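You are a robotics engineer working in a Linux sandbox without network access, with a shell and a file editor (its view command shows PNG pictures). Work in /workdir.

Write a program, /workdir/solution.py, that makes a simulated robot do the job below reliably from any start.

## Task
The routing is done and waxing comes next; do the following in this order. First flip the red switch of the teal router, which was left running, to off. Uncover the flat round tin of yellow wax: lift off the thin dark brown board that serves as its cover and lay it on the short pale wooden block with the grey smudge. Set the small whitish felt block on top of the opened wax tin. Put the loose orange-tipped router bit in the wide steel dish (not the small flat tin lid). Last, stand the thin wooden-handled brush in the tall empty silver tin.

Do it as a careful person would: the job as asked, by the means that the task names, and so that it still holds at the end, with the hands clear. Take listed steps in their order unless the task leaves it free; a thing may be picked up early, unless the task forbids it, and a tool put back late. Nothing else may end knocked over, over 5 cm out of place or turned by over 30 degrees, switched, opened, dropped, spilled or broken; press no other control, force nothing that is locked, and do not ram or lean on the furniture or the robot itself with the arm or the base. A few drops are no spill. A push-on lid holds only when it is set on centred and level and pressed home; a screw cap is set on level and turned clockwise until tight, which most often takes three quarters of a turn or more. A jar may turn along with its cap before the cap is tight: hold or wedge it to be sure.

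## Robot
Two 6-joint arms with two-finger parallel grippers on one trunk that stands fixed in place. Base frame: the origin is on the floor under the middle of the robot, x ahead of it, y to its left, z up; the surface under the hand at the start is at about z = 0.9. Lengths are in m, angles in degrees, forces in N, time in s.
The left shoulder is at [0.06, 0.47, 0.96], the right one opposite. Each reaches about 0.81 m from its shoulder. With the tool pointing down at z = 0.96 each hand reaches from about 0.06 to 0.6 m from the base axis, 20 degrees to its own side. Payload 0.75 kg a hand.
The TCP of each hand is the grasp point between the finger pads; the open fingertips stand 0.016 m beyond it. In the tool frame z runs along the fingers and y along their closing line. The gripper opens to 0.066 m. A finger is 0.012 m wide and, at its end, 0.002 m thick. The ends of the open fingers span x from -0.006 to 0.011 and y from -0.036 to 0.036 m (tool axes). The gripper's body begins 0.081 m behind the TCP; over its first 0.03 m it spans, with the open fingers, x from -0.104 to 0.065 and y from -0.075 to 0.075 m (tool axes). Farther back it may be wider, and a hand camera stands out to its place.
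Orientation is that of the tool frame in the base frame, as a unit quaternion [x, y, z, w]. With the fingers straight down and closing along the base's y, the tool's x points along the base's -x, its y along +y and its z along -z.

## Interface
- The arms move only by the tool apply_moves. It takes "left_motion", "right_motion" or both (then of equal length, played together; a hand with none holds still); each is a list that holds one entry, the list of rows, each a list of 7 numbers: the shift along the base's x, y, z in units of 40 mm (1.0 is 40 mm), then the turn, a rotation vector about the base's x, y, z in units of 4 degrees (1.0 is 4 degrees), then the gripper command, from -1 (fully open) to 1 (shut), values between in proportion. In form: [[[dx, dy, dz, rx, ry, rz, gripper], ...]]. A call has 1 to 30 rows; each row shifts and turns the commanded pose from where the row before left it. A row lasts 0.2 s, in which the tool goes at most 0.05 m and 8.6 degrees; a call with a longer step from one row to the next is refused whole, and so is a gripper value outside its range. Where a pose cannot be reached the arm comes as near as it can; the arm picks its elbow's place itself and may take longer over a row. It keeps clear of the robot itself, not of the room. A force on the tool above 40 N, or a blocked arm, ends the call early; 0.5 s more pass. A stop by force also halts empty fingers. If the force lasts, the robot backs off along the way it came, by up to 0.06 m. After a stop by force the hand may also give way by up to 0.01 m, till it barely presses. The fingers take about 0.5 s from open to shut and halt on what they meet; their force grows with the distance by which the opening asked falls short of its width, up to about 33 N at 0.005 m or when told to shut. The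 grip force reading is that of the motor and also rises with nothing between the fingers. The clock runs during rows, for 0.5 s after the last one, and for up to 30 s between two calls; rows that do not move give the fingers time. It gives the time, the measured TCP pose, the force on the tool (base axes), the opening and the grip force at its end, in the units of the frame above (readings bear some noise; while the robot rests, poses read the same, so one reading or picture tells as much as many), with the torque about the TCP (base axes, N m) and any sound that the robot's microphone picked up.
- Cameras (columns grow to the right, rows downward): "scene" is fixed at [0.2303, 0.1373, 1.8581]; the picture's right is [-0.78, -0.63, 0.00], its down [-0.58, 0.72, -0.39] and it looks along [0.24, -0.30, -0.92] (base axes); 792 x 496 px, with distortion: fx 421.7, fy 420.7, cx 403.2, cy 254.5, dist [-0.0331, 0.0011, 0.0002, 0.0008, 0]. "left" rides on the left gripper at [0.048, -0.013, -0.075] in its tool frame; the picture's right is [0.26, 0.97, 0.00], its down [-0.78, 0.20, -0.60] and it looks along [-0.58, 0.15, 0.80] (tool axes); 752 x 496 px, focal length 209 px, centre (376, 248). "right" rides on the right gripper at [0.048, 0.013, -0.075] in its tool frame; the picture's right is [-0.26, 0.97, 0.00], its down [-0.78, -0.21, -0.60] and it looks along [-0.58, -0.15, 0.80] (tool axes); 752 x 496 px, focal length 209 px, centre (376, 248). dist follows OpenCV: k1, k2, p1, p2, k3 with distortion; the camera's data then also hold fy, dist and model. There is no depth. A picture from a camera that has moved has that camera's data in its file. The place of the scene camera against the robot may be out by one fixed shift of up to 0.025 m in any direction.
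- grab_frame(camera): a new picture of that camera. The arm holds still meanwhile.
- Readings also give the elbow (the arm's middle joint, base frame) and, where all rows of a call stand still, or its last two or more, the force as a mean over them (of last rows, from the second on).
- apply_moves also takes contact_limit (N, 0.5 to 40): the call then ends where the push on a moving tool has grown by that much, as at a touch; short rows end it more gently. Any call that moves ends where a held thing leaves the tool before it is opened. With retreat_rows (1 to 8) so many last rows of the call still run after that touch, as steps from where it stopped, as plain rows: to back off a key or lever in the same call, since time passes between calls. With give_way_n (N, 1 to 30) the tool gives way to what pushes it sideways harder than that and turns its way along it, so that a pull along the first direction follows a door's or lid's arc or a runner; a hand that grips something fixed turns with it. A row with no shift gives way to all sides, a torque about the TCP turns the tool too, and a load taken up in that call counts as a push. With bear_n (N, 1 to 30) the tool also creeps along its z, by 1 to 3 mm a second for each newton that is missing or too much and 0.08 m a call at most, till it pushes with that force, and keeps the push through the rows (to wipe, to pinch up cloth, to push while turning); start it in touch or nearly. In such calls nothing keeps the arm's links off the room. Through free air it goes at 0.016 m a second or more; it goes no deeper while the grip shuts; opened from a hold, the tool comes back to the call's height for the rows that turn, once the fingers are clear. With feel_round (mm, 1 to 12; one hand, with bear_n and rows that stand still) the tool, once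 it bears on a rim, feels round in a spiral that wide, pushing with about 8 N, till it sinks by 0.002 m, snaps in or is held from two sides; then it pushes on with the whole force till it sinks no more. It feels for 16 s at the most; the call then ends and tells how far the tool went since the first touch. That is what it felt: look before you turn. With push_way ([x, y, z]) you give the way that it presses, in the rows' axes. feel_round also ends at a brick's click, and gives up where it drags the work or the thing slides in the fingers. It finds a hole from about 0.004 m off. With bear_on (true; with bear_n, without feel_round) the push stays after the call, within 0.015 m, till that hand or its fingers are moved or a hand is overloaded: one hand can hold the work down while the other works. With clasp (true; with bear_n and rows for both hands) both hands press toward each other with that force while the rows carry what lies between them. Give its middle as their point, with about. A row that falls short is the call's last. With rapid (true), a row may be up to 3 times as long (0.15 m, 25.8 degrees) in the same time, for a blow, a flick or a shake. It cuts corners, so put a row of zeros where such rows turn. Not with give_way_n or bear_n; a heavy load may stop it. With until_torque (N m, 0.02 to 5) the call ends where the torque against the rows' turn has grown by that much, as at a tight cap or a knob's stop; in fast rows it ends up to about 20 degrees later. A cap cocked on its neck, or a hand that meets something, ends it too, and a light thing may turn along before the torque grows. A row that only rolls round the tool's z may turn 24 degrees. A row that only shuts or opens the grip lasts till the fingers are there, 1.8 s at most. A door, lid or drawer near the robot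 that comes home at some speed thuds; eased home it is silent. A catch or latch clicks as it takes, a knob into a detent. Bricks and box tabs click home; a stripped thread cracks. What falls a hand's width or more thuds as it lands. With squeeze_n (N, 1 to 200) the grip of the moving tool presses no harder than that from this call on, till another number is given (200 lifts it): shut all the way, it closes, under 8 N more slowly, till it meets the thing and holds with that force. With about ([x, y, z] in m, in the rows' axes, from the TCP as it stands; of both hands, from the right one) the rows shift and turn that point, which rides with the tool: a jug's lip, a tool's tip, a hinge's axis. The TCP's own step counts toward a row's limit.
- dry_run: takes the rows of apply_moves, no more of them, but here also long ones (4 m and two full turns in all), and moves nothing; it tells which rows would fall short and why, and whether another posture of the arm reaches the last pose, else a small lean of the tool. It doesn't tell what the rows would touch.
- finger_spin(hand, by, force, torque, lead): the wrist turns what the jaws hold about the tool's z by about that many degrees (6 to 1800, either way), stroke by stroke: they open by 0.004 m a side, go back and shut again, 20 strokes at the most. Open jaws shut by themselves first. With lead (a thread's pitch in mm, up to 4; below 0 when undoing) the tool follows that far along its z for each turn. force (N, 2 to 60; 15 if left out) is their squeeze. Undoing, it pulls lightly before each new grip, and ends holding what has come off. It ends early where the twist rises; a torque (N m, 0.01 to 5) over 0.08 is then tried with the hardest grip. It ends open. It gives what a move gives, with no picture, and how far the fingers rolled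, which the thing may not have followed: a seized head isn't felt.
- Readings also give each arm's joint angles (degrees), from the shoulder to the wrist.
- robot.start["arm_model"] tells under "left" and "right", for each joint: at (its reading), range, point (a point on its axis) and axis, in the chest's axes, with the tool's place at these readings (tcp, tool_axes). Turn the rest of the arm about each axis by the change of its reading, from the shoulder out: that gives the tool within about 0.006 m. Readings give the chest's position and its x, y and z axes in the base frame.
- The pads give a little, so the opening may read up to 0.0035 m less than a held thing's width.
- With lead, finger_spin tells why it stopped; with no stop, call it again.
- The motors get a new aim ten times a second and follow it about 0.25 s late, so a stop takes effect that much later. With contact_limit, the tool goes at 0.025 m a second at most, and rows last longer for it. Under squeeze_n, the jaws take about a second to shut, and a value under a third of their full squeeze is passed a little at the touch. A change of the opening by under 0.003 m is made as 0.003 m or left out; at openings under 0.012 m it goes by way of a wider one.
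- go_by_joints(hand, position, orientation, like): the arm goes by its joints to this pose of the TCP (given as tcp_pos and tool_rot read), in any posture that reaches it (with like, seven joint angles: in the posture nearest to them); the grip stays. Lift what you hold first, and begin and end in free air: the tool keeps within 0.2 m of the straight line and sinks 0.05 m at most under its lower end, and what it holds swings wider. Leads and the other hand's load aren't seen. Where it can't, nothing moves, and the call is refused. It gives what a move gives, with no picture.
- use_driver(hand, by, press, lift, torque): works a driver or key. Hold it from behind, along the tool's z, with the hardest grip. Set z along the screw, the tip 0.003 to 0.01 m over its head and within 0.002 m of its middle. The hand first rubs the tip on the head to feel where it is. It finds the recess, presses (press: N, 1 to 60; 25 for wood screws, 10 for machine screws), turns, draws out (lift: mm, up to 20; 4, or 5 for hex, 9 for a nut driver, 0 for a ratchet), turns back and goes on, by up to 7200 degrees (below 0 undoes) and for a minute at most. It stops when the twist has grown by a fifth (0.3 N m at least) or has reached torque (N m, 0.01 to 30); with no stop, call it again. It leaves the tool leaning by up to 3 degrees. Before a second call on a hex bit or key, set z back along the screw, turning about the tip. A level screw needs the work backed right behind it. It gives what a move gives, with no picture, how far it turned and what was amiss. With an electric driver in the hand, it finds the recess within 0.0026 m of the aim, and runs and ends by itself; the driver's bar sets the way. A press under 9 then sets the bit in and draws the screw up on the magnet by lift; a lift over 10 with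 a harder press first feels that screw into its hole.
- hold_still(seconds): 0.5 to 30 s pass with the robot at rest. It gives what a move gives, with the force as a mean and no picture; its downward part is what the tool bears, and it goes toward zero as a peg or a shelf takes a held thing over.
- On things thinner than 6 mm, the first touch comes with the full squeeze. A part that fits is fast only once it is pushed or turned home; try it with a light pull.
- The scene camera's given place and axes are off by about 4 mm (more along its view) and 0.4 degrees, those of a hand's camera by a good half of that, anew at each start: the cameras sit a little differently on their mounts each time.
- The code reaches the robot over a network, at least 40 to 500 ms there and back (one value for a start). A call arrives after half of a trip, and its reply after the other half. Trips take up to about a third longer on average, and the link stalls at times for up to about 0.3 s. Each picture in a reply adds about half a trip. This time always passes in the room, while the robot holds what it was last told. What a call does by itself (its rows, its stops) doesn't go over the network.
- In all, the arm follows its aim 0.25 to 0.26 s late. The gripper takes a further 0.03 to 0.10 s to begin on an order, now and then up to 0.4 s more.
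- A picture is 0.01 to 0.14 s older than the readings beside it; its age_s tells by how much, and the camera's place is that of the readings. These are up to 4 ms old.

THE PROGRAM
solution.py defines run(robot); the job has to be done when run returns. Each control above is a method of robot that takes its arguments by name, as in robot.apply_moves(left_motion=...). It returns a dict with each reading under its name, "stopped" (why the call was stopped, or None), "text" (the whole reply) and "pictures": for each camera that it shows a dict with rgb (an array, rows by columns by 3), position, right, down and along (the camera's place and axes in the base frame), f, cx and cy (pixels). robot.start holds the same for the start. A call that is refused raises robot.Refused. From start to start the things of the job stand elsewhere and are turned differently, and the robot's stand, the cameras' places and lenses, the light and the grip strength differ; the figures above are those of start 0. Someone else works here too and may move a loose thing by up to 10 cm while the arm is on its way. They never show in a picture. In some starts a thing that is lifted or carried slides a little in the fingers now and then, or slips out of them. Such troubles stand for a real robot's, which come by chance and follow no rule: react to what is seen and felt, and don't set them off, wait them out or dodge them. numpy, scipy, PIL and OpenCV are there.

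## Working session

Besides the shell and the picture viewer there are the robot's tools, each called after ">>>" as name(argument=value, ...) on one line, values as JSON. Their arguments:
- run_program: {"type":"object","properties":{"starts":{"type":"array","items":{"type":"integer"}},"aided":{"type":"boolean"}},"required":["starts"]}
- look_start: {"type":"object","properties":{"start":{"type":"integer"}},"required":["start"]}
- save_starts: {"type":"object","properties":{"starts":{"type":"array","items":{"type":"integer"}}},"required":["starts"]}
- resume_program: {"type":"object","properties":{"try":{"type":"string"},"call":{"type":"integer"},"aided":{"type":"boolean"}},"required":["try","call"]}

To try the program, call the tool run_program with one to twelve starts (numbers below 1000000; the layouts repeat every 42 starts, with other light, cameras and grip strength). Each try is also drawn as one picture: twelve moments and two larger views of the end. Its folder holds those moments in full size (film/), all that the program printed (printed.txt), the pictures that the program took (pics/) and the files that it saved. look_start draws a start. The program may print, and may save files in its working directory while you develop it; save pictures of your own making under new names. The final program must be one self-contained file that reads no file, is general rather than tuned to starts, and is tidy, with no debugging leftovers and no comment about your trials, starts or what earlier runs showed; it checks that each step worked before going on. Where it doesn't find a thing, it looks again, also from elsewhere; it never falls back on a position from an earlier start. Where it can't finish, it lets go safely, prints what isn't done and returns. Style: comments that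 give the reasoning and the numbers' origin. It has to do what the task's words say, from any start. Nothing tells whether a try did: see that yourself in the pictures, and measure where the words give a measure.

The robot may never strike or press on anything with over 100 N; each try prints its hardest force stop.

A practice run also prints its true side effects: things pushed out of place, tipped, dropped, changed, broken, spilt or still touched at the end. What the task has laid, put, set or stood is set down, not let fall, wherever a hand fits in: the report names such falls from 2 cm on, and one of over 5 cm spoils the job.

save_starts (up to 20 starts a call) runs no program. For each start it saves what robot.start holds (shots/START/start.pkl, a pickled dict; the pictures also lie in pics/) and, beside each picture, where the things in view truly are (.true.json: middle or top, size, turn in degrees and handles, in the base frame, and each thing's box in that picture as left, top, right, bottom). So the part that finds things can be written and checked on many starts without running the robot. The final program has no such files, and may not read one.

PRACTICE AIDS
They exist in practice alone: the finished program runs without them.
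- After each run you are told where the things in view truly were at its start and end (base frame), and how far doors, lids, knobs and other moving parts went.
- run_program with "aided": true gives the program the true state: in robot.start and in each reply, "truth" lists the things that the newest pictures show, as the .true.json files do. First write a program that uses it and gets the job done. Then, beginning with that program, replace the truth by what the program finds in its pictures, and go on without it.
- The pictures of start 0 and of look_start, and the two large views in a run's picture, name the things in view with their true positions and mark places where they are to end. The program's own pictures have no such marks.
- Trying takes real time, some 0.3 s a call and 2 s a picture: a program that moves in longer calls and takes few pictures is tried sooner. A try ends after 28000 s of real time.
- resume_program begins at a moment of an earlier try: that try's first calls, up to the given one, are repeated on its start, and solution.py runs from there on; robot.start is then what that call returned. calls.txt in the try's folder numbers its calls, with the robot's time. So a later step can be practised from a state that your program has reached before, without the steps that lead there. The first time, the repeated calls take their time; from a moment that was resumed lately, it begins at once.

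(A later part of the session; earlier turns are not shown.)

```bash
        return np.minimum(gaps, 2 * ROOM).T.reshape(joints.shape[:-1] + (-1,))

    def leg_cost(self, side, tools, offsets, *hand):
        """The cost of straight legs from tool poses through these offsets (pose, step, xyz)."""
        joints = self.joints(side, shift(*np.moveaxis(offsets, -1, 0)) @ tools[:, None])
        gaps = self.gaps(side, joints, *hand).min(1)
        cost = strain(joints).max(1) / 2 + 6 * tightness(gaps, ROOM).sum(1)
        return np.where((gaps.min(1) > 0.002) & smooth(joints), cost, np.inf)

    def station_cost(self, side, name, tools, grips, into=None):
        """The cost of taking or leaving a thing at tool poses, and the loaded leg's best corners for each.

        The empty hand comes or goes along its fingers; the load goes up, and back if something is overhead.
        """
        back = -tools[:, None, :3, 2]
        touch = ('bench', name, into or ('wax tin' if name == 'board' else None))
        cost = self.leg_cost(side, tools, back * np.array([[0], [0.015], [0.04], [STAND_OFF]]), GAPE[name], None, None, touch)
        steps = np.array([[0], [0.3], [0.6], [1]])
        if into == 'tall tin':      # along the brush, till its end is 25 mm over the rim
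            ways = [(tools @ grips)[:, None, :3, 0] * (0.012 + 0.098 * steps)]
        else:
            ways = [0.012 * UP + 0.05 * steps * unit(way) for way in (UP + 0 * back, back, back * [1, 1, 0] + 0.1 * UP)]
        loaded = np.full((len(ways), len(tools)), np.inf)
        for i, way in enumerate(ways[:1 if into == 'dish' else None]):
            worth = np.isfinite(cost) & (loaded.min(0) > 1)
            if worth.any():
                loaded[i, worth] = 0.2 * i + self.leg_cost(side, tools[worth], way[worth], WIDTH[name], name,
                                                           grips[worth, None], touch)
        return cost + loaded.min(0), np.array(ways)[loaded.argmin(0), np.arange(len(tools))][:, [0, -1]]

    def bound(self, side, tools):
        """A quick lower bound of station_cost."""
        return (strain(self.joints(side, tools @ shift(z=-STAND_OFF))) + strain(self.joints(side, tools))) / 2

    def pick(self, name, targets, into, like=None):
        """The best station to take a thing so that it can be left at one of the targets.

        With like, a station that the hand has already gone to, those near it are preferred.
        """
        best = NOWHERE
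        for side in SIDES:
            tools, grips, costs = grasps(name, self.belief.where(name))
            if like:
                costs = costs + np.minimum(60 * apart(tools, like.tool), 2) + 2 * (side != like.side)
            usable = np.isfinite(self.bound(side, tools))
            tools, grips, costs = tools[usable], grips[usable], costs[usable]
            onward = (self.bound(side, targets[0] @ inv(grips)[:, None]) + targets[1]).min(1)
            legs, leaving = np.zeros((len(tools), 2, 3)), {}

            def full_cost(some):
                cost, legs[some] = self.station_cost(side, name, tools[some], grips[some])
                cost += costs[some]
                total = np.full(len(some), np.inf)
                for k in np.argsort(cost + onward[some])[:6]:
                    if cost[k] + onward[some[k]] < min(best.cost, total.min() - 0.2):
                        grip = grips[some[k]]
                        key = tuple(grip.round(3).flat)
                        leaving[key] = leaving.get(key) or self.leave(side, name, grip, targets, into)
                        total[k] = cost[k] + leaving[key].cost
                return total

            bounds = costs + self.bound(side, tools) + onward
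            i, cost = cheapest(np.where(bounds < best.cost, bounds, np.inf), full_cost, 40, 200)
            if cost < best.cost:
                best = Station(cost, side, tools[i], grips[i], legs[i])
        return best

    def leave(self, side, name, grip, targets, into, like=None):
        """The best station to let go of a thing that is held like this."""
        tools, flaws = targets[0] @ inv(grip), targets[1]
        if like:
            flaws = flaws + np.minimum(60 * apart(tools, like.tool), 2)
        legs = np.zeros((len(tools), 2, 3))

        def full_cost(some):
            cost, legs[some] = self.station_cost(side, name, tools[some], np.tile(grip, (len(some), 1, 1)), into)
            return cost + flaws[some]

        i, cost = cheapest(self.bound(side, tools) + flaws, full_cost, 6, 20)
        return NOWHERE if i is None else Station(cost, side, tools[i], grip, legs[i])

    def stopovers(self, name, targets):
        """Poses on free bench where a thing can be put down and taken anew, and the cost of going on from each."""
        belief = self.belief
        x, y, yaw = combinations(np.arange(0.36, 0.7, 0.04), np.arange(-0.4, 0.41, 0.04), np.arange(0, 360, 30) * DEG)
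        poses = shift(x, y) @ turn('z', yaw) @ resting(name, lean=BIT_LYING if name == 'bit' else np.eye(4))
        skins = place(poses, SKINS[name])
        gaps = np.min([belief.clutter_distance(skins)] + [self.distances(skins, other) for other in belief.things()
                                                          if other != name], (0, 2))
        poses = poses[(gaps > 1.7 * ROOM) & belief.mapped(belief.bare, skins).all(1)]
        _, grips, drawback = grasps(name, np.eye(4) if name != 'bit' else BIT_LYING)
        grips, drawback = grips[drawback < 0.7], drawback[drawback < 0.7]
        flaws = np.min([self.bound(side, poses[:, None] @ inv(grips)) + drawback
                        + (self.bound(side, targets[0] @ inv(grips)[:, None]) + targets[1]).min(1) for side in SIDES], (0, 2))
        # The router is the one tall thing: beside it the hand has no choice of how to come.
        flaws += 8 * tightness(length((poses - belief.where('router'))[:, :2, 3]), 0.25)
        best = np.argsort(flaws)[:150]
        return poses[best], flaws[best]

    def flip(self, like=None):
        """The best station for the shut fingertips over the switch; its leg is the stroke downwards."""
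        # The tips come between the paddle (0.147 m up) and the collar (0.168), 10 mm off the housing,
        # and go to where the paddle's top is when it is off (0.134).
        azimuth, tilt, roll = (a * DEG for a in combinations(np.arange(-45, 46, 15), np.arange(50, 91, 5), np.arange(0, 360, 30)))
        tools = self.belief.where('router') @ shift(-0.046, 0, 0.157) @ pointing(azimuth, tilt, roll) @ shift(-PAD_X, 0, -TIP)
        flaws = 2 * azimuth ** 2 + 4 * (tilt - 65 * DEG) ** 2 + 0.7 * np.cos(roll) ** 2
        if like:
            flaws = flaws + np.minimum(60 * apart(tools, like.tool), 2)
        stroke, best = -0.024 * UP, NOWHERE
        for side in SIDES:
            def full_cost(some):
                back = -tools[some, None, :3, 2]
                way = back * np.array([[STAND_OFF], [0.03], [0], [0]]) + np.array([[0], [0], [0], [1]]) * stroke
                return (flaws[some] + self.leg_cost(side, tools[some], way, 0, None, None, ['router'])
                        + self.leg_cost(side, tools[some], back * [[STAND_OFF], [0.06]], WIDEST))

            i, cost = cheapest(self.bound(side, tools) + flaws, full_cost, 20, 100)
            if cost < best.cost:
                best = Station(cost, side, tools[i], None, stroke)
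        return best

    def viewpoint(self, side, point, whim):
        """Joints from which this hand's camera sees a point from above; whim mixes chance into the choice."""
        azimuth, tilt, away = combinations(np.arange(-120, 121, 15) * DEG, np.array([0, 15, 30, 45]) * DEG, [0.16, 0.22, 0.28])
        joints = self.joints(side, shift(*point) @ pointing(azimuth, tilt) @ shift(0.03, 0, -away))
        flaws = strain(joints) + tilt + 6 * np.abs(away - 0.2) + whim * self.belief.random.random(len(tilt))
        for i in np.argsort(flaws)[:np.isfinite(flaws).sum()]:
            eye = (tool_at(side, joints[i]) @ self.belief.mount[side])[None, :3, 3]
            hidden = any(solid.hides(place(inv(pose), eye)[0], place(inv(pose), point[None]))[0]
                         for owner, solid, pose in self.belief.blockers(None) if owner == 'router')
            if not hidden and self.gaps(side, joints[i][None], WIDEST).min() > 1.9 * ROOM:
                return joints[i]

    def route(self, side, goal, *hand):
        """Joint waypoints to the goal (up and back, across, down again), and the least gap between the ends."""
        def gaps_along(a, b):
            way = np.linspace(a, b, int(length((b - a) * SWING) / 0.02) + 2)
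            return self.gaps(side, way, *hand).min(1)

        def cost(a, b):
            gaps = gaps_along(a, b)
            return length((b - a) * SWING) * (3 + (30 * tightness(gaps, 2 * ROOM) + 600 * tightness(gaps, 0.012)).mean())

        def detours(joints):
            tool = tool_at(side, joints)
            up, back = combinations([0, 0.04, 0.09, 0.15, 0.22], [0, 0.07, 0.15])
            offsets = np.outer(UP, up) + np.outer(unit((shoulder(side) - tool[:3, 3]) * [1, 1, 0]), back)
            vias = np.vstack([joints, np.clip(joints_for(side, shift(*offsets[:, 1:]) @ tool), LOWEST, HIGHEST), PARK])
            return vias, np.array([cost(joints, via) for via in vias])

        start = self.belief.true_joints(side)
        (outs, out_costs), (ins, in_costs) = detours(start), detours(goal)
        a, b = combinations(np.arange(len(outs)), np.arange(len(ins)))
        ends = out_costs[a] + in_costs[b]
        i, _ = cheapest(ends + 3 * length((outs[a] - ins[b]) * SWING),
                        lambda some: ends[some] + cost(outs[a[some[0]]], ins[b[some[0]]]), 1, 200)
        way = [start, outs[a[i]], ins[b[i]], goal]
        gaps = np.concatenate([gaps_along(*leg) for leg in zip(way, way[1:])])
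        return np.array(way[1:]), gaps.min() - min(0, gaps[0], gaps[-1])


E
cat > src/f_arms.py <<'E'
# ---------------------------------------------------------------- moving

class Trouble(Exception):
    """Something did not go as planned."""


# Measured on the arms: friction acts as play, so that a joint rests this far short of its command...
PLAY = np.array([0.25, 0.85, 0.6, 0.15, 0.28, 0.18]) * DEG
DROOP = np.array([0, 0.3, 1.4, 0, -0.9, 0]) * DEG       # ...and the arm's weight turns it on by this much
ROW_UNITS = np.array([0.04] * 3 + [4 * DEG] * 3)
BRISK, STEADY, GENTLE = 0.75, 0.35, 0.14                # paces, as shares of the longest step a row may take


def row_share(steps):
    return np.maximum(length(steps[:, :3]) / 0.05, length(steps[:, 3:]) / (8.6 * DEG))


class Arms:
    """Turns ways in true joints into rows that make up for the joints' errors and play."""

    def __init__(self, robot, belief, planner):
        self.robot, self.belief, self.planner = robot, belief, planner
        self.slack = {side: np.zeros(6) for side in SIDES}      # where each command stands within the play
        self.jaws = {side: -1.0 for side in SIDES}

    def send(self, side, steps):
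        rows = np.c_[steps / ROW_UNITS, np.full(len(steps), self.jaws[side])]
        reply = self.robot.apply_moves(**{side + '_motion': [rows.tolist()]})
        self.belief.read(reply)
        if reply['stopped']:
            self.slack[side] = np.zeros(6)
            raise Trouble(reply['stopped'])

    def set_jaws(self, side, opening):
        jaws = 1 - 2 * opening / WIDEST
        if jaws != self.jaws[side]:
            self.jaws[side] = jaws
            self.send(side, np.zeros((2, 6)))

    def follow(self, side, waypoints, pace):
        """Go through these joints, easing in and out."""
        corners = np.vstack([self.belief.joints[side], waypoints - self.belief.errors[side][:6]])
        way = np.vstack([np.linspace(a, b, 20, endpoint=False) for a, b in zip(corners, corners[1:])] + [corners[-1]])
        tools = tool_at(side, way)
        sizes = np.maximum(row_share(step_between(tools[:-1], tools[1:])), np.abs(np.diff(way, axis=0)).max(1) / (12 * DEG))
        marks = np.r_[0, np.cumsum(sizes + 1e-9)]
        count = int(marks[-1] / pace) + 3
        speeds = np.minimum(np.minimum(np.arange(count), np.arange(count)[::-1]) + 0.5, 2)
        way = np.stack([np.interp(np.r_[0, np.cumsum(speeds)] / speeds.sum(), marks / marks[-1], q) for q in way.T], -1)
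        slack = [self.slack[side]]
        for step in np.diff(way, axis=0):       # a joint that turns back by 0.1 degrees has its play taken up
            slack.append(np.clip(slack[-1] + 2 * PLAY * step / (0.1 * DEG), -PLAY, PLAY))
        aims = tool_at(side, way + slack - DROOP)
        steps = step_between(aims[:-1], aims[1:])
        parts = np.ceil(row_share(steps) / 0.97 + 1e-9).astype(int)
        steps = np.repeat(steps / parts[:, None], parts, 0)
        self.slack[side] = slack[-1]
        for rows in np.array_split(steps, (len(steps) + 29) // 30):
            self.send(side, rows)

    def reach(self, side, tool, pace=GENTLE, within=0.0015, tries=3):
        """Go straight to a tool pose, and correct what is left; returns how far off it stays."""
        for _ in range(tries):
            here = self.belief.where(side)
            if apart(here, tool) > within:
                joints = self.planner.joints(side, bend(here, np.outer([0.25, 0.5, 0.75, 1], step_between(here, tool))))
                if not smooth(np.vstack([self.belief.true_joints(side), joints])):
                    raise Trouble('the arm has no straight way there')
                self.follow(side, joints, pace)
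            miss = apart(self.belief.where(side), tool)
            if miss > 0.012:        # more than friction explains: pushing on would only press harder
                break
        return miss

    def travel(self, side, goal):
        """Go to these joints by a free way, with whatever the hand holds."""
        belief = self.belief
        if length((goal - belief.true_joints(side)) * SWING) > 0.004:
            load = next((name for name in belief.things() if belief.holder.get(name) == side), None)
            waypoints, gap = self.planner.route(side, goal, belief.opening[side], load, belief.poses.get(load))
            if gap < -0.001:
                raise Trouble('no free way for the %s arm' % side)
            self.follow(side, waypoints, BRISK if gap > ROOM else STEADY)

    def park(self, *sides):
        for side in sides or SIDES:
            if length((PARK - self.belief.true_joints(side)) * SWING) > 0.06:
                self.travel(side, PARK)


E
cat > src/g_job.py <<'E'
# ---------------------------------------------------------------- the job

OTHER = {'left': 'right', 'right': 'left'}
# Spots over the bench at which the hands look to survey it; the first of each side covers its half.
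SURVEY = {side: [np.array([x, -sign * y, BENCH]) for x, y in [(0.5, 0.2), (0.42, 0.0), (0.62, 0.3), (0.6, 0.1), (0.4, 0.35)]]
          for side, sign in SIDES.items()}


class Job:
    def __init__(self, robot):
        self.robot = robot
        self.belief = Belief(robot.start)
        self.planner = Planner(self.belief)
        self.arms = Arms(robot, self.belief, self.planner)
        self.view = None

    # ---- looking

    def look(self, camera, *wanted, everywhere=False):
        """Take a picture and learn from it; whether it shows the first of the wanted things."""
        picture = self.robot.grab_frame(camera=camera)['pictures'][camera]
        self.view, seen = self.belief.observe(camera, picture, wanted, everywhere)
        return bool(wanted) and wanted[0] in seen

    def go(self, side, joints):
        self.arms.park(OTHER[side])
        self.arms.travel(side, joints)

    def look_at(self, side, point, *wanted, whim=0, everywhere=False):
        joints = self.planner.viewpoint(side, point, whim)
        if joints is None:
            return False
        self.go(side, joints)
        self.arms.set_jaws(side, WIDEST)
        return self.look(side, *wanted, everywhere=everywhere)

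    def overview(self, *wanted, everywhere=False):
        self.arms.park()
        seen = self.look('scene', *wanted, everywhere=everywhere)
        self.belief.map_bench(self.view)
        return seen

    def survey(self):
        """Find the things from above, then tie each arm to them by a look of its own."""
        self.overview(*SHAPES)
        for side in SIDES:
            self.look_at(side, SURVEY[side][0], *SHAPES)
        self.overview(*SHAPES)

    def find(self, name):
        """Make sure that a thing's place is known: look round where it was, then all over the bench."""
        belief = self.belief
        if belief.knows(name):
            return
        if name in belief.poses:
            point = belief.where(name)[:3, 3]
            for side in sorted(SIDES, key=lambda side: length(point - shoulder(side))):
                if self.look_at(side, point, name, whim=1):
                    return
        if self.overview(name, everywhere=True):
            return
        for spots in zip(*SURVEY.values()):
            for side, point in zip(SIDES, spots):
                if self.look_at(side, point, name, whim=1, everywhere=True):
                    return
        raise Trouble('the %s is nowhere to be seen' % name)

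    # ---- the switch

    def switch_is_off(self):
        """By the last picture: whether red shows where the paddle's end is when off, and not where it is when on."""
        router = self.belief.where('router')
        self.view.blockers = [body for body in self.view.blockers if body[1] not in (PADDLE_ON, PADDLE_OFF)]
        on, off = (self.view.share_of('red', place(router, paddle.spots[0][paddle.spots[0][:, 0] < -0.05]))
                   for paddle in (PADDLE_ON, PADDLE_OFF))
        if on is None or off is None or abs(on - off) < 0.15:
            raise Trouble('the switch cannot be made out')
        self.belief.shapes['router'][-1] = PADDLE_OFF if off > on else PADDLE_ON
        return off > on

    def switch_off(self):
        belief, arms, station = self.belief, self.arms, None
        self.find('router')
        for _ in range(4):
            before, station = station, self.planner.flip(station)
            if station is NOWHERE:
                raise Trouble('no hand reaches the switch')
            if before and apart(station.tool, before.tool) < 0.012:
                break
            self.go(station.side, self.planner.joints(station.side, station.tool @ shift(z=-STAND_OFF)))
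            arms.set_jaws(station.side, WIDEST)
            if not self.look(station.side, 'router'):
                raise Trouble('the router is not where it was')
        side, spot = station.side, inv(belief.where('router')) @ station.tool
        if self.switch_is_off():
            return
        arms.set_jaws(side, 0)
        arms.reach(side, station.tool @ shift(z=-0.025))
        self.look(side, 'router')
        tool = belief.where('router') @ spot
        arms.reach(side, tool)
        arms.reach(side, shift(*station.leg) @ tool, within=0.002, tries=4)
        # Backing out at a slant would lift the paddle again only if the tips were under it; they are on top.
        arms.reach(side, tool @ shift(z=-0.02), STEADY, tries=1)
        arms.reach(side, tool @ shift(z=-STAND_OFF), STEADY, tries=1)
        arms.set_jaws(side, WIDEST)
        self.look(side, 'router')
        if not self.switch_is_off():
            raise Trouble('the switch is still on')

    # ---- taking and leaving things

    def holds(self, side, name):
        """The opening reads up to 3.5 mm under a held thing's width."""
        return -0.006 < self.belief.opening[side] - WIDTH[name] < 0.004

    def take(self, name, station, targets, into):
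        """Go to a thing, follow it if it has been moved, grip it and lift it; returns the hand's side."""
        belief, arms = self.belief, self.arms
        for _ in range(5):
            side = station.side
            self.go(side, self.planner.joints(side, station.tool @ shift(z=-STAND_OFF)))
            arms.set_jaws(side, WIDEST)
            if not self.look(side, name, *SHAPES):
                belief.missing.add(name)
                raise Trouble('the %s is not where it was' % name)
            before, station = station, self.planner.pick(name, targets, into, station)
            if station is NOWHERE:
                raise Trouble('no grasp is left for the %s' % name)
            if station.side == side and apart(station.tool, before.tool) < 0.015:
                break
        else:
            raise Trouble('the %s does not keep still' % name)
        arms.set_jaws(side, GAPE[name])
        pose = belief.where(name)
        arms.reach(side, station.tool @ shift(z=-0.03), STEADY, within=0.003, tries=2)
        if not self.look(side, name) or apart(belief.where(name), pose) > 0.012:
            raise Trouble('the %s has moved' % name)
        tool = belief.where(name) @ inv(pose) @ station.tool
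        if arms.reach(side, tool, within=0.002) > 0.007:
            raise Trouble('the fingers did not get round the %s' % name)
        belief.handled.add(name)
        arms.set_jaws(side, 0)
        if not self.holds(side, name):
            raise Trouble('the fingers missed the %s' % name)
        # The pads centre and square what they close on; the rest of its place in the hand stays as it was.
        grip = inv(belief.where(side)) @ tool @ station.grip
        grip = bend(grip, np.r_[0, -grip[1, 3], 0, np.cross(grip[:3, 1], [0, np.sign(grip[1, 1]), 0])])
        belief.put(name, belief.where(side) @ grip, HELD_SPREAD, side)
        for corner, pace in zip(station.leg, (GENTLE, STEADY)):
            arms.reach(side, shift(*corner) @ tool, pace, tries=1)
        return side

    def leave(self, side, name, targets, into):
        """Carry a held thing to the best of the targets, as they are after each look, and set it down."""
        belief, arms, station = self.belief, self.arms, None
        self.look(side, name)
        for _ in range(6):
            if not self.holds(side, name):
                raise Trouble('the %s has slipped out' % name)
            before, station = station, self.planner.leave(side, name, belief.poses[name], targets(), into, station)
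            if station is NOWHERE:
                raise Trouble('the %s cannot be set down as it is held' % name)
            if before and apart(station.tool, before.tool) < 0.015:
                break
            self.go(side, self.planner.joints(side, shift(*station.leg[1]) @ station.tool))
            if into == 'bench':
                self.look(side, name)
            elif not self.look(side, into, name) and not self.look('scene', into) and not belief.knows(into):
                raise Trouble('the %s is not where it was' % into)
        arms.reach(side, shift(*station.leg[1]) @ station.tool, within=0.003, tries=2)
        arms.reach(side, shift(*station.leg[0]) @ station.tool, within=0.002, tries=2)
        # The arm gives about 1 mm for each newton: aiming 2 mm too low sets the thing down for certain.
        arms.reach(side, shift(z=-0.002) @ station.tool, within=0.003, tries=2)
        self.let_go(side, name)

    def let_go(self, side, name):
        belief = self.belief
        belief.put(name, belief.where(name), HELD_SPREAD)
        self.arms.set_jaws(side, GAPE[name])
        self.arms.reach(side, belief.where(side) @ shift(z=-STAND_OFF), STEADY, tries=1)
        self.arms.set_jaws(side, WIDEST)
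        self.look(side, name)

    def transfer(self, name):
        belief, into = self.belief, DESTINATION[name]
        self.overview(*SHAPES)
        self.find(into)
        self.find(name)
        def targets():
            return goals(name, belief.where(into))
        station = self.planner.pick(name, targets(), into)
        if station is NOWHERE:
            raise Trouble('no grasp for the %s' % name)
        side = self.take(name, station, targets(), into)
        self.leave(side, name, targets, into)


def run(robot):
    job = Job(robot)
    job.survey()
    job.switch_off()
    for name in DESTINATION:
        job.transfer(name)
    job.overview(*SHAPES)
E
cat > src/z_dev.py <<'E'
# ================= dev wrapper
import pickle, time, traceback
np.set_printoptions(precision=2, suppress=True, linewidth=220)
_TN={'router':'plunge router','board':'walnut scrap','wax tin':'open wax tin','block':'maple offcut','dish':'steel parts dish','tall tin':'brush tin','bit':'widest router bit','brush':'glue brush','felt':'hard felt block'}
_LOG=[]; _S={'n':0,'truth':{}, 't':0}
def _snap(B):
    d={k:copy.deepcopy(v) for k,v in B.__dict__.items() if k not in('shapes','clutter','bare','random')}
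    d['off']=B.shapes['router'][-1] is PADDLE_OFF
    return d
class _Robot:
    def __init__(s,r): s.r=r; s.start=r.start; s.Refused=r.Refused
    def __getattr__(s,k):
        def f(**kw):
            r=getattr(s.r,k)(**kw); _S['n']+=1; _S['t']=r.get('t',_S['t'])
            if 'truth' in r: _S['truth']={x['name']:x for x in r['truth']}
            _LOG.append(('call',_S['n'],k,kw,{a:(b if a!='pictures' else {c:{u:v for u,v in p.items() if u!='rgb'} for c,p in b.items()}) for a,b in r.items()}))
            if r.get('stopped'): print('   STOPPED',_S['n'],r['stopped'])
            extra=[l for l in r.get('text','').split('\n') if not l.startswith(('left','right','chest','t:','taken'))]
            if extra: print('   TEXT',_S['n'],extra)
            return r
        return f
_observe=Belief.observe
def _obs(B,camera,picture,wanted=(),everywhere=False):
    sn=_snap(B); t=time.process_time(); old={n:B.where(n) for n in B.things()}
    view,seen=_observe(B,camera,picture,wanted,everywhere)
    _LOG.append(('obs',_S['n'],camera,sn,wanted,everywhere,seen,_snap(B)))
    o=''
    for n in SHAPES:
        if n in B.poses and (n in wanted or n in B.holder):
            m,sh=view.match(n,B.shapes[n],B.where(n)); x=_S['truth'].get(_TN[n]); mv=apart(old[n],B.where(n))*1e3 if n in old else 99
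            if len(wanted)>3 and n in seen and mv<10 and n!=wanted[0] and (not x or length((B.where(n)[:3,3]-x['centre'])[:2])<.008): continue
            if len(wanted)>3 and sh<.15 and n not in B.missing: continue
            e=np.round((B.where(n)[:3,3]-x['centre']+[0,0,.105*(n=='router')])*1e3).astype(int) if x else ''
            o+=f" {n}{'' if n in seen else '?'}{'!' if n in B.missing else ''} {m:.2f}/{sh:.1f} mv{mv:.0f} e{e}"
    print(f"{_S['n']:3d} t{_S['t']:.0f} look {camera} {time.process_time()-t:.1f}s",o,'UNKNOWN %s'%[n for n in SHAPES if n not in B.poses] if len(B.things())<9 else '',flush=True)
    return view,seen
Belief.observe=_obs
_reach=Arms.reach
def _rch(A,side,tool,*a,**k):
    n=_S['n']; m=_reach(A,side,tool,*a,**k); e=step_between(tool,A.belief.where(side))
    print(f"{_S['n']:3d}   reach x{_S['n']-n} miss {m*1e3:.1f}",np.round(e[:3]*1e3,1),'F',_LOG[-1][4].get(side+'_contact_force') if _LOG[-1][0]=='call' else '')
    return m
Arms.reach=_rch
_jaws=Arms.set_jaws
def _jw(A,side,o):
    n=_S['n']; _jaws(A,side,o)
    if _S['n']>n and o==0: print(f"{_S['n']:3d}   shut {A.belief.opening[side]*1e3:.1f}")
Arms.set_jaws=_jw
def _desc(P,st): return 'NOWHERE' if st is NOWHERE else '%s cost %.1f az %.0f tilt %.0f q %s at %s'%(st.side,st.cost,np.arctan2(st.tool[1,2],st.tool[0,2])/DEG,np.arccos(-st.tool[2,2])/DEG,np.round(P.joints(st.side,st.tool)/DEG).astype(int),np.round(inv(st.grip)[:3,3]*1e3).astype(int) if st.grip is not None else '')
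def _wrap(k):
    f=getattr(Planner,k)
    def g(P,*a,**kw):
        t=time.process_time(); _S['d']=_S.get('d',0)+1
        try: r=f(P,*a,**kw)
        finally: _S['d']-=1
        if not _S['d']:
            if k=='route': print(f"{_S['n']:3d}   route {a[0]} gap {r[1]*1e3:.0f} {time.process_time()-t:.1f}s")
            else: print(f"{_S['n']:3d} {k} {a[0] if k=='pick' else ''} {_desc(P,r)} {time.process_time()-t:.1f}s")
        return r
    setattr(Planner,k,g)
for _k in('pick','leave','flip','route'): _wrap(_k)
_tinit=Trouble.__init__
def _ti(s,*a): print(f"{_S['n']:3d} TROUBLE",*a); _tinit(s,*a)
Trouble.__init__=_ti
_run=run
def run(robot):
    t=time.time(); st=robot.start
    _LOG.append(('call',0,'start',{},{a:(b if a!='pictures' else {c:{u:v for u,v in p.items() if u!='rgb'} for c,p in b.items()}) for a,b in st.items()}))
    try: _run(_Robot(robot))
    except Exception: traceback.print_exc(file=__import__('sys').stdout)
    finally:
        pickle.dump(_LOG,open('log.pkl','wb')); print('END sim %.0f real %.0f cpu %.0f'%(_S['t'],time.time()-t,time.process_time()))
E
python3 build.py dev; export OMP_NUM_THREADS=1
cat > t0.py <<'E'
from tp import *
for s in eval(sys.argv[1]):
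    d=load(s); T=truth(s); t=time.time(); B=Belief(d); view,seen=B.observe('scene',d['pictures']['scene'],list(SHAPES)); B.map_bench(view); print(s,time.time()-t,seen)
    for c in SIDES:
        t=time.time(); v,seen=B.observe(c,d['pictures'][c],list(SHAPES)); print(c,time.time()-t,seen)
    print({n:np.round((B.where(n)-T[n])[:3,3]*1e3) for n in B.things()})
    cv2.imwrite('v/a.png',cv2.resize(np.hstack([B.bare*255.,np.clip(B.clutter*5000,0,255)]),None,fx=2,fy=2))
    P=Planner(B); t=time.time(); st=P.flip(); print(st.cost,st.side,P.joints(st.side,st.tool)/DEG,time.time()-t)
    for side in SIDES:
        t=time.time(); print(P.route(side,PARK,.066),time.time()-t); j=P.viewpoint(side,SURVEY[side][0],0); print(j/DEG,tool_at(side,j)[:3,3],time.time()-t)
    for n,dn in DESTINATION.items():
        t=time.time(); st=P.pick(n,goals(n,B.where(dn)),dn); print(n,st.cost,st.side,time.time()-t)
    t=time.time(); so=P.stopovers('brush',goals('brush',B.where('tall tin'))); print(len(so[0]),so[1][[0,-1]],time.time()-t)
E
python3 t0.py [2]
```

```text
2 11.772821187973022 ['router', 'board', 'wax tin', 'block', 'dish', 'tall tin', 'bit', 'brush', 'felt']
left 3.17155385017395 ['brush']
right 3.8637773990631104 ['router', 'dish', 'tall tin', 'bit', 'brush']
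{'router': array([ 2., -4.,  0.]), 'board': array([-1.,  0.,  0.]), 'wax tin': array([-2.,  0., -0.]), 'block': array([ 3.,  1., -0.]), 'dish': array([ 0., -8.,  0.]), 'tall tin': array([ 6., -6.,  0.]), 'bit': array([ 1., -7., -0.]), 'brush': array([-2., -5., -0.]), 'felt': array([ 2., -1., -0.])}
0.2624788187140384 right [ 58.93  27.84  71.47 -66.1   57.86  -5.04] 0.05171942710876465
(array([[ 0.  , -0.32,  1.54,  0.01,  1.95, -0.02],
       [-0.61, -0.31,  1.4 ,  0.  ,  1.95, -0.09],
       [-0.61, -0.31,  1.4 ,  0.  ,  1.95, -0.09]]), np.float64(0.04)) 0.12263941764831543
[ 29.82  29.03  48.13   0.   102.84 -30.18] [0.49 0.23 1.06] 0.1263413429260254
(array([[ 1.05,  0.27,  0.81, -0.02,  2.08,  1.05],
       [-0.61, -0.31,  1.4 ,  0.  ,  1.95, -0.09],
       [-0.61, -0.31,  1.4 ,  0.  ,  1.95, -0.09]]), np.float64(0.04)) 0.1269090175628662
[ 32.48  28.68  48.81  -0.   102.51  17.48] [ 0.47 -0.21  1.06] 0.13101458549499512
board 0.2357122376715905 left 0.17403626441955566
felt 13.376515793737951 left 4.986490249633789
bit 1.444207970700035 right 0.8670616149902344
brush 0.3855158463653605 right 0.13841724395751953
150 [0.2 inf] 0.10606670379638672[ WARN:0@19.713] global loadsave.cpp:1063 imwrite_ Unsupported depth image for selected encoder is fallbacked to CV_8U.
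```

>>> run_program(starts=[1,4,5], aided=true)

```text
start 1: the program ran to its end; ended at 83 s after 27 calls; force stops 0; side effects: none; picture: runs/007_start1/film.png
truly, at the start (base frame, m): router switch middle [0.504, 0.0, 1.04], turned to 24.0 degrees (shut -24.0, open 24.0); walnut scrap middle [0.46, 0.19, 0.936], turned -90.0 degrees; maple offcut middle [0.711, 0.305, 0.91], turned 150.0 degrees; hard felt block middle [0.435, 0.031, 0.91], turned -134.0 degrees; open wax tin middle [0.46, 0.19, 0.915], turned -90.0 degrees; widest router bit middle [0.469, -0.059, 0.93], turned -13.0 degrees; steel parts dish middle [0.382, -0.24, 0.921], turned -165.0 degrees; glue brush middle [0.326, 0.005, 0.904], turned -99.0 degrees; brush tin middle [0.634, -0.31, 0.942], turned 57.0 degrees; blue-banded battery middle [0.55, 0.0, 1.099], turned -90.0 degrees; plunge router middle [0.55, 0.0, 1.005], turned -90.0 degrees; router base middle [0.549, -0.001, 0.912], slid to -0.0 (shut 0.0, open 0.014)
truly, at the end (base frame, m): router switch middle [0.504, 0.0, 1.03], turned to -24.0 degrees (shut -24.0, open 24.0); walnut scrap middle [0.46, 0.19, 0.936], turned -90.0 degrees; maple offcut middle [0.711, 0.305, 0.91], turned 150.0 degrees; hard felt block middle [0.435, 0.031, 0.91], turned -134.0 degrees; open wax tin middle [0.46, 0.19, 0.915], turned -90.0 degrees; widest router bit middle [0.469, -0.059, 0.93], turned -13.0 degrees; steel parts dish middle [0.382, -0.24, 0.921], turned -165.0 degrees; glue brush middle [0.326, 0.005, 0.904], turned -99.0 degrees; brush tin middle [0.634, -0.31, 0.942], turned 57.0 degrees; blue-banded battery middle [0.55, 0.0, 1.099], turned -90.0 degrees; plunge router middle [0.55, 0.0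, 1.005], turned -90.0 degrees; router bit middle [0.55, 0.0, 0.936], turned to 263594.5 degrees (shut 0.0, open 360.0); router base middle [0.549, 0.0, 0.912], slid to -0.0 (shut 0.0, open 0.014); glue-specked bar clamp middle [0.366, 0.636, 0.917], turned -95.0 degrees; glue-specked bar clamp trigger middle [0.379, 0.592, 0.917], turned to -0.0 degrees (shut 0.0, open 20.0); glue-specked bar clamp release lever middle [0.388, 0.629, 0.917], turned to -0.0 degrees (shut 0.0, open 10.0)
truly, parts that move: router switch turns from -24 (shut) to 24 (open) degrees: 24 at the start, -24 to 24 on the way, -24 at the end; router base slides from 0 (shut) to 14 (open) mm: -0 at the start, -0 to 2.1 on the way, -0 at the end; glue-specked bar clamp trigger turns from 0 (shut) to 20 (open) degrees: -0 at the start, -0 to -0 on the way, -0 at the end; glue-specked bar clamp release lever turns from 0 (shut) to 10 (open) degrees: -0 at the start, -0 to -0 on the way, -0 at the end; glue-specked bar clamp bar slides from 0 (shut) to 198 (open) mm: 115.9 at the start, 115.9 to 115.9 on the way, 115.9 at the end; router bit turns from 0 (shut) to 360 (open) degrees: 109830 at the start, 109830 to 263594 on the way, 263594 at the end
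  0   route left gap 40 0.0s
  1   route right gap 40 0.0s
  3 t8 look scene 11.6s  router 0.63/1.0 mv99 e board 0.86/1.0 mv99 e[-10  13   0] wax tin 0.74/0.6 mv99 e[-10  12   0] block 0.77/1.0 mv99 e[-8 15  0] dish 0.76/1.0 mv99 e[-11   9   0] tall tin 0.75/1.0 mv99 e[-8  9  0] bit 0.75/1.0 mv99 e[-9 13  0] brush 0.78/1.0 mv99 e[-11  11   0] felt 0.72/1.0 mv99 e[-10  14   0] 
  3   route left gap 40 0.1s
  5 t25 look left 3.4s  router 0.50/0.5 mv8 e[-3  9  0] board 0.85/0.8 mv6 e[-5 14  0] wax tin 0.76/0.5 mv8 e[-5 11 -1] block 0.78/0.6 mv4 e[-4 15  0] 
  5   route left gap 40 0.1s
  6   route right gap 40 0.2s
  8 t38 look right 3.6s  tall tin? 0.64/0.2 mv4 e[2 8 0] brush 0.76/0.3 mv5 e[-4 13  0] felt 0.74/0.5 mv7 e[-2 10  0] 
  8   route right gap 40 0.2s
 10 t46 look scene 3.9s  router 0.63/1.0 mv4 e board 0.86/1.0 mv3 e[-3 12  0] wax tin 0.74/0.6 mv5 e[-1 10 -1] block 0.77/1.0 mv2 e[-1 15  0] tall tin 0.75/1.0 mv2 e[2 9 0] bit 0.74/1.0 mv3 e[ 0 11  0] brush 0.78/1.0 mv4 e[-3 10  0] felt 0.74/1.0 mv4 e[-2 13 -1] 
 10 flip  right cost 0.2 az 0 tilt 65 q [ 63  42  47 -62  66 -14] at  0.0s
 10   route right gap 31 0.2s
 12 t57 look right 0.3s  router 0.57/0.9 mv5 e[1 8 1] 
 12 flip  right cost 0.5 az -0 tilt 65 q [ 62  41  49 -62  65 -13] at  0.1s
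 13   shut 0.0
 16   reach x3 miss 4.3 [ 2.  -1.6 -2.7] F [1.2, 5.5, 1.5]
 17 t66 look right 0.2s  router 0.53/0.6 mv2 e[2 9 1] 
 19   reach x2 miss 1.5 [-0.1 -0.3 -1.2] F [-13.0, -25.6, -6.2]
   TEXT 20 ['heard: click']
 23   reach x4 miss 1.9 [-1.2  0.8  0.7] F [4.2, 13.3, 7.0]
 24   reach x1 miss 16.0 [  4.7  -3.2 -13.4] F [-1.5, -3.8, -9.2]
 25   reach x1 miss 1.7 [-1.3 -0.3  0.8] F [11.3, 25.2, 4.6]
 27 t82 look right 0.3s  router 0.52/0.9 mv2 e[3 9 1] 
 27 TROUBLE the switch cannot be made out
Traceback (most recent call last):
  File "solution.py", line 1510, in run
    try: _run(_Robot(robot))
         ~~~~^^^^^^^^^^^^^^^
  File "solution.py", line 1436, in run
    job.switch_off()
    ~~~~~~~~~~~~~~^^
  File "solution.py", line 1342, in switch_off
    if not self.switch_is_off():
           ~~~~~~~~~~~~~~~~~~^^
  File "solution.py", line 1311, in switch_is_off
    raise Trouble('the switch cannot be made out')
<run_path>.Trouble: the switch cannot be made out
END sim 82 real 139 cpu 25

start 4: the program ran to its end; ended at 72 s after 25 calls; force stops 0; side effects: none; picture: runs/007_start4/film.png
truly, at the start (base frame, m): router switch middle [0.554, 0.05, 1.04], turned to 24.0 degrees (shut -24.0, open 24.0); walnut scrap middle [0.51, 0.24, 0.936], turned -90.0 degrees; maple offcut middle [0.639, 0.21, 0.91], turned -100.0 degrees; hard felt block middle [0.515, 0.062, 0.91], turned 99.0 degrees; open wax tin middle [0.51, 0.24, 0.915], turned -90.0 degrees; widest router bit middle [0.422, -0.074, 0.93], turned 120.0 degrees; steel parts dish middle [0.46, -0.289, 0.921], turned 174.0 degrees; glue brush middle [0.432, 0.096, 0.904], turned -73.0 degrees; brush tin middle [0.681, -0.248, 0.942], turned 99.0 degrees; glue-specked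 bar clamp middle [0.416, 0.686, 0.917], turned -95.0 degrees; glue-specked bar clamp trigger middle [0.429, 0.642, 0.917], turned to -0.0 degrees (shut 0.0, open 20.0); glue-specked bar clamp release lever middle [0.438, 0.679, 0.917], turned to -0.0 degrees (shut 0.0, open 10.0); steel rule middle [0.51, 0.707, 0.921], turned -148.0 degrees; glue-specked bar clamp bar middle [0.55, 0.696, 0.917], slid to 0.1159 (shut 0.0, open 0.198); blue-banded battery middle [0.6, 0.05, 1.099], turned -90.0 degrees; plunge router middle [0.6, 0.05, 1.005], turned -90.0 degrees
truly, at the end (base frame, m): router switch middle [0.553, 0.05, 1.034], turned to -6.0 degrees (shut -24.0, open 24.0); walnut scrap middle [0.51, 0.24, 0.936], turned -90.0 degrees; maple offcut middle [0.639, 0.21, 0.91], turned -100.0 degrees; hard felt block middle [0.515, 0.062, 0.91], turned 99.0 degrees; open wax tin middle [0.51, 0.24, 0.915], turned -90.0 degrees; widest router bit middle [0.422, -0.074, 0.93], turned 120.0 degrees; steel parts dish middle [0.46, -0.289, 0.921], turned 174.0 degrees; glue brush middle [0.432, 0.096, 0.904], turned -73.0 degrees; brush tin middle [0.681, -0.248, 0.942], turned 99.0 degrees; blue-banded battery middle [0.6, 0.05, 1.099], turned -90.0 degrees; plunge router middle [0.6, 0.05, 1.005], turned -90.0 degrees; router bit middle [0.6, 0.05, 0.936], turned to 260534.6 degrees (shut 0.0, open 360.0); router base middle [0.599, 0.049, 0.912], slid to -0.0 (shut 0.0, open 0.014); glue dish middle [0.82, 0.02, 0.915], turned -90.0 degrees; sanding block middle [0.82, 0.15, 0.915], turned -10.0 degrees
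truly, parts that move: router switch turns from -24 (shut) to 24 (open) degrees: 24 at the start, -6 to 24 on the way, -6 at the end; glue-specked bar clamp trigger turns from 0 (shut) to 20 (open) degrees: -0 at the start, -0 to -0 on the way, -0 at the end; glue-specked bar clamp release lever turns from 0 (shut) to 10 (open) degrees: -0 at the start, -0 to -0 on the way, -0 at the end; glue-specked bar clamp bar slides from 0 (shut) to 198 (open) mm: 115.9 at the start, 115.9 to 115.9 on the way, 115.9 at the end; router base slides from 0 (shut) to 14 (open) mm: -0 at the start, -0 to 4.3 on the way, -0 at the end; router bit turns from 0 (shut) to 360 (open) degrees: 104874 at the start, 104874 to 260535 on the way, 260535 at the end
  0   route left gap 40 0.0s
  1   route right gap 40 0.0s
  3 t6 look scene 11.5s  router 0.61/1.0 mv99 e board 0.87/1.0 mv99 e[17 11  0] wax tin 0.65/0.6 mv99 e[17 10  0] block 0.75/0.8 mv99 e[21 12  0] dish 0.82/1.0 mv99 e[17  1  0] tall tin 0.81/1.0 mv99 e[20  4  0] bit 0.77/1.0 mv99 e[16  4  0] brush 0.80/1.0 mv99 e[17  8  0] felt 0.73/1.0 mv99 e[19  9  0] 
  3   route left gap 40 0.1s
  5 t22 look left 3.5s  router 0.62/0.8 mv15 e[ 7 -1  1] board 0.91/1.0 mv15 e[6 1 0] wax tin 0.55/0.6 mv17 e[ 5  0 -1] block 0.82/0.7 mv19 e[6 1 0] tall tin 0.53/0.6 mv19 e[10 -2  0] brush 0.90/0.4 mv15 e[ 6 -1  0] felt 0.70/0.6 mv17 e[ 6 -1  0] 
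  5   route left gap 40 0.1s
  6   route right gap 40 0.1s
  8 t33 look right 3.5s  dish 0.75/0.9 mv3 e[ 8 -8  0] tall tin 0.44/0.6 mv4 e[11 -5  0] 
  8   route right gap 40 0.1s
 10 t41 look scene 4.0s  router 0.61/1.0 mv1 e block 0.75/0.8 mv3 e[9 3 0] dish 0.82/1.0 mv2 e[ 6 -8  0] tall tin 0.80/1.0 mv3 e[ 9 -5  0] bit 0.81/1.0 mv19 e[ 5 -3  0] 
 10 flip  left cost 0.2 az 0 tilt 65 q [ 54  36  58 -62  56 -13] at  0.0s
 10   route left gap 19 0.1s
 13 t56 look left 0.3s  router 0.58/0.9 mv2 e[ 9 -1  1] 
 13 flip  left cost 0.4 az 0 tilt 65 q [ 54  36  57 -62  57 -13] at  0.1s
 14   shut 0.0
 17   reach x3 miss 10.2 [ 0.9  2.8 -8.8] F [13.3, -21.7, 1.3]
 18 t63 look left 0.3s  router 0.52/0.7 mv1 e[8 0 1] 
 20   reach x2 miss 1.2 [ 0.2 -0.3  0.8] F [-11.5, 15.2, -2.5]
 21   reach x1 miss 12.5 [ 0.   0.6 11.4] F [1.6, -8.7, 14.5]
 22   reach x1 miss 23.9 [ -0.9  -2.1 -21.9] F [0.2, 1.4, -7.9]
 23   reach x1 miss 2.5 [ 0.1 -0.3  2.2] F [12.8, -21.1, 1.9]
 25 t72 look left 0.4s  router 0.52/0.9 mv1 e[8 0 2] 
 25 TROUBLE the switch is still on
Traceback (most recent call last):
  File "solution.py", line 1510, in run
    try: _run(_Robot(robot))
         ~~~~^^^^^^^^^^^^^^^
  File "solution.py", line 1436, in run
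    job.switch_off()
    ~~~~~~~~~~~~~~^^
  File "solution.py", line 1343, in switch_off
    raise Trouble('the switch is still on')
<run_path>.Trouble: the switch is still on
END sim 72 real 127 cpu 25

start 5: the program ran to its end; ended at 318 s after 134 calls; force stops 0; side effects: none; picture: runs/007_start5/film.png
truly, at the start (base frame, m): router switch middle [0.454, -0.05, 1.04], turned to 24.0 degrees (shut -24.0, open 24.0); walnut scrap middle [0.41, 0.14, 0.936], turned -90.0 degrees; maple offcut middle [0.531, 0.187, 0.91], turned -84.0 degrees; hard felt block middle [0.379, -0.012, 0.91], turned 2.0 degrees; open wax tin middle [0.41, 0.14, 0.915], turned -90.0 degrees; widest router bit middle [0.44, -0.245, 0.93], turned 171.0 degrees; steel parts dish middle [0.379, -0.364, 0.921], turned 95.0 degrees; glue brush middle [0.363, -0.096, 0.904], turned -152.0 degrees; brush tin middle [0.533, -0.226, 0.942], turned -55.0 degrees; glue-specked bar clamp trigger middle [0.329, 0.542, 0.917], turned to -0.0 degrees (shut 0.0, open 20.0); blue-banded battery middle [0.5, -0.05, 1.099], turned -90.0 degrees; glue-specked bar clamp release lever middle [0.338, 0.579, 0.917], turned to -0.0 degrees (shut 0.0, open 10.0); glue-specked bar clamp middle [0.316, 0.586, 0.917], turned -95.0 degrees; plunge router middle [0.5, -0.05, 1.005], turned -90.0 degrees; steel rule middle [0.41, 0.607, 0.921], turned -148.0 degrees; glue-specked bar clamp bar middle [0.45, 0.596, 0.917], slid to 0.1159 (shut 0.0, open 0.198)
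truly, at the end (base frame, m): router switch middle [0.454, -0.05, 1.03], turned to -24.0 degrees (shut -24.0, open 24.0); walnut scrap middle [0.531, 0.188, 0.926], turned 97.0 degrees; maple offcut middle [0.531, 0.187, 0.91], turned -84.0 degrees; hard felt block middle [0.418, 0.141, 0.94], turned -15.0 degrees; open wax tin middle [0.413, 0.14, 0.915], turned -89.0 degrees; widest router bit middle [0.38, -0.38, 0.923], turned -34.0 degrees; steel parts dish middle [0.379, -0.364, 0.921], turned 95.0 degrees; glue brush middle [0.531, -0.212, 0.99], turned -81.0 degrees; brush tin middle [0.533, -0.226, 0.942], turned -55.0 degrees; wax tin lid middle [0.559, -0.525, 0.904], turned -90.0 degrees
truly, parts that move: router switch turns from -24 (shut) to 24 (open) degrees: 24 at the start, -24 to 24 on the way, -24 at the end; glue-specked bar clamp trigger turns from 0 (shut) to 20 (open) degrees: -0 at the start, -0 to -0 on the way, -0 at the end; glue-specked bar clamp release lever turns from 0 (shut) to 10 (open) degrees: -0 at the start, -0 to -0 on the way, -0 at the end; glue-specked bar clamp bar slides from 0 (shut) to 198 (open) mm: 115.9 at the start, 115.9 to 115.9 on the way, 115.9 at the end; router bit turns from 0 (shut) to 360 (open) degrees: 97557 at the start, 97557 to 247563 on the way, 247563 at the end; router base slides from 0 (shut) to 14 (open) mm: -0 at the start, -0 to 0.7 on the way, -0 at the end; third cabinet top drawer slides from 0 (shut) to 380 (open) mm: -0 at the start, -0 to -0 on the way, -0 at the end
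  0 25] 0.0s
 92   route right gap 40 0.1s
 94 t232 look right 0.6s  dish 0.77/0.6 mv3 e[ 2 -4  0] bit 0.42/0.6 mv16 e[  3  -3 -18] 
 94 leave  right cost 1.1 az -121 tilt 18 q [ 25  11 103 -10  82 -19] at [15 -3 19] 0.0s
 94   route right gap 40 0.1s
 96 t235 look right 0.6s  dish 0.79/0.6 mv2 e[ 1 -3  0] bit 0.42/0.6 mv3 e[  5  -2 -16] 
 96 leave  right cost 0.4 az -124 tilt 16 q [ 24  10 104  -9  80 -21] at [15 -3 19] 0.0s
 97   reach x1 miss 2.3 [-0.1 -1.7  0.6] F [14.9, 8.8, 2.6]
 99   reach x2 miss 2.3 [0.6 0.9 1.9] F [-13.7, -7.0, -4.0]
100   reach x1 miss 2.4 [-0.1 -1.5 -1.6] F [1.0, 1.7, 6.0]
102   reach x1 miss 1.1 [ 0.7  0.3 -0.1] F [-3.6, -2.9, -7.8]
104 t248 look right 1.0s  bit 0.45/1.0 mv11 e[-2  0 -6] 
104   route right gap 40 0.1s
106 t253 look scene 5.8s  router 0.70/1.0 mv5 e bit 0.48/1.0 mv108 e[ 2 -6 -3] felt?! 0.00/1.0 mv0 e[0 3 0] 
106 pick brush right cost 0.3 az 29 tilt 16 q [ 56  14 101  -9  51  32] at [32  0 13] 0.1s
106   route right gap 35 0.1s
108 t264 look right 5.4s  board? 0.41/0.2 mv0 e[-1  6  3] block 0.42/0.4 mv221 e[127  31   0] brush 0.80/1.0 mv3 e[-2 -1  1] felt?! 0.00/0.0 mv0 e[0 3 0] 
108 pick brush right cost 0.5 az 29 tilt 16 q [ 56  14 102  -9  51  33] at [32  0 13] 0.1s
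111   reach x2 miss 2.4 [-1.2  0.7 -1.6] F [8.7, 12.6, -0.3]
112 t274 look right 1.9s  brush 0.77/1.0 mv1 e[-2 -1  2] 
115   reach x3 miss 1.9 [ 1.5 -0.9 -0.3] F [-2.5, -2.1, 4.1]
116   shut 13.0
117   reach x1 miss 4.3 [-2.3  0.8 -2.9] F [0.2, 0.3, -10.4]
118   reach x1 miss 3.1 [ 2.1 -1.9  0.2] F [0.1, 2.0, -9.7]
119 t286 look right 0.4s  brush 0.51/0.5 mv4 e[-1  0  2] 
119 leave  right cost 0.3 az 98 tilt 76 q [ 4 35 75 76 88 70] at [30  0 14] 0.0s
119   route right gap 30 0.3s
121 t294 look right 0.6s  tall tin? 0.00/0.0 mv1 e[2 2 2] brush 0.41/0.5 mv4 e[-2 -7  0] 
122 t294 look scene 0.4s  tall tin 0.62/1.0 mv2 e[-1  2  2] brush? 0.41/0.9 mv2 e[-1 -7  0] 
122 leave  right cost 0.6 az 98 tilt 77 q [ 5 35 77 77 88 69] at [30  0 12] 0.0s
124   reach x2 miss 3.2 [ 0.7  0.2 -2.6] F [22.9, 0.9, 3.3]
126   reach x2 miss 3.0 [ 1.5 -1.9  1. ] F [-17.5, -3.2, -0.6]
128   reach x2 miss 3.4 [-0.2  0.8  2.7] F [-19.1, -1.4, 2.9]
130   reach x1 miss 2.9 [ 0.4 -0.7 -2.3] F [-20.8, 1.6, -0.5]
132 t311 look right 1.9s  brush 0.59/0.7 mv6 e[  0 -10   4] 
132   route right gap 40 0.1s
134 t318 look scene 5.8s  router 0.69/1.0 mv1 e block?! 0.06/1.0 mv0 e[121  32   0] brush?! 0.11/0.9 mv0 e[  1 -12   4] felt?! 0.00/1.0 mv0 e[0 3 0] 
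END sim 318 real 446 cpu 87
```

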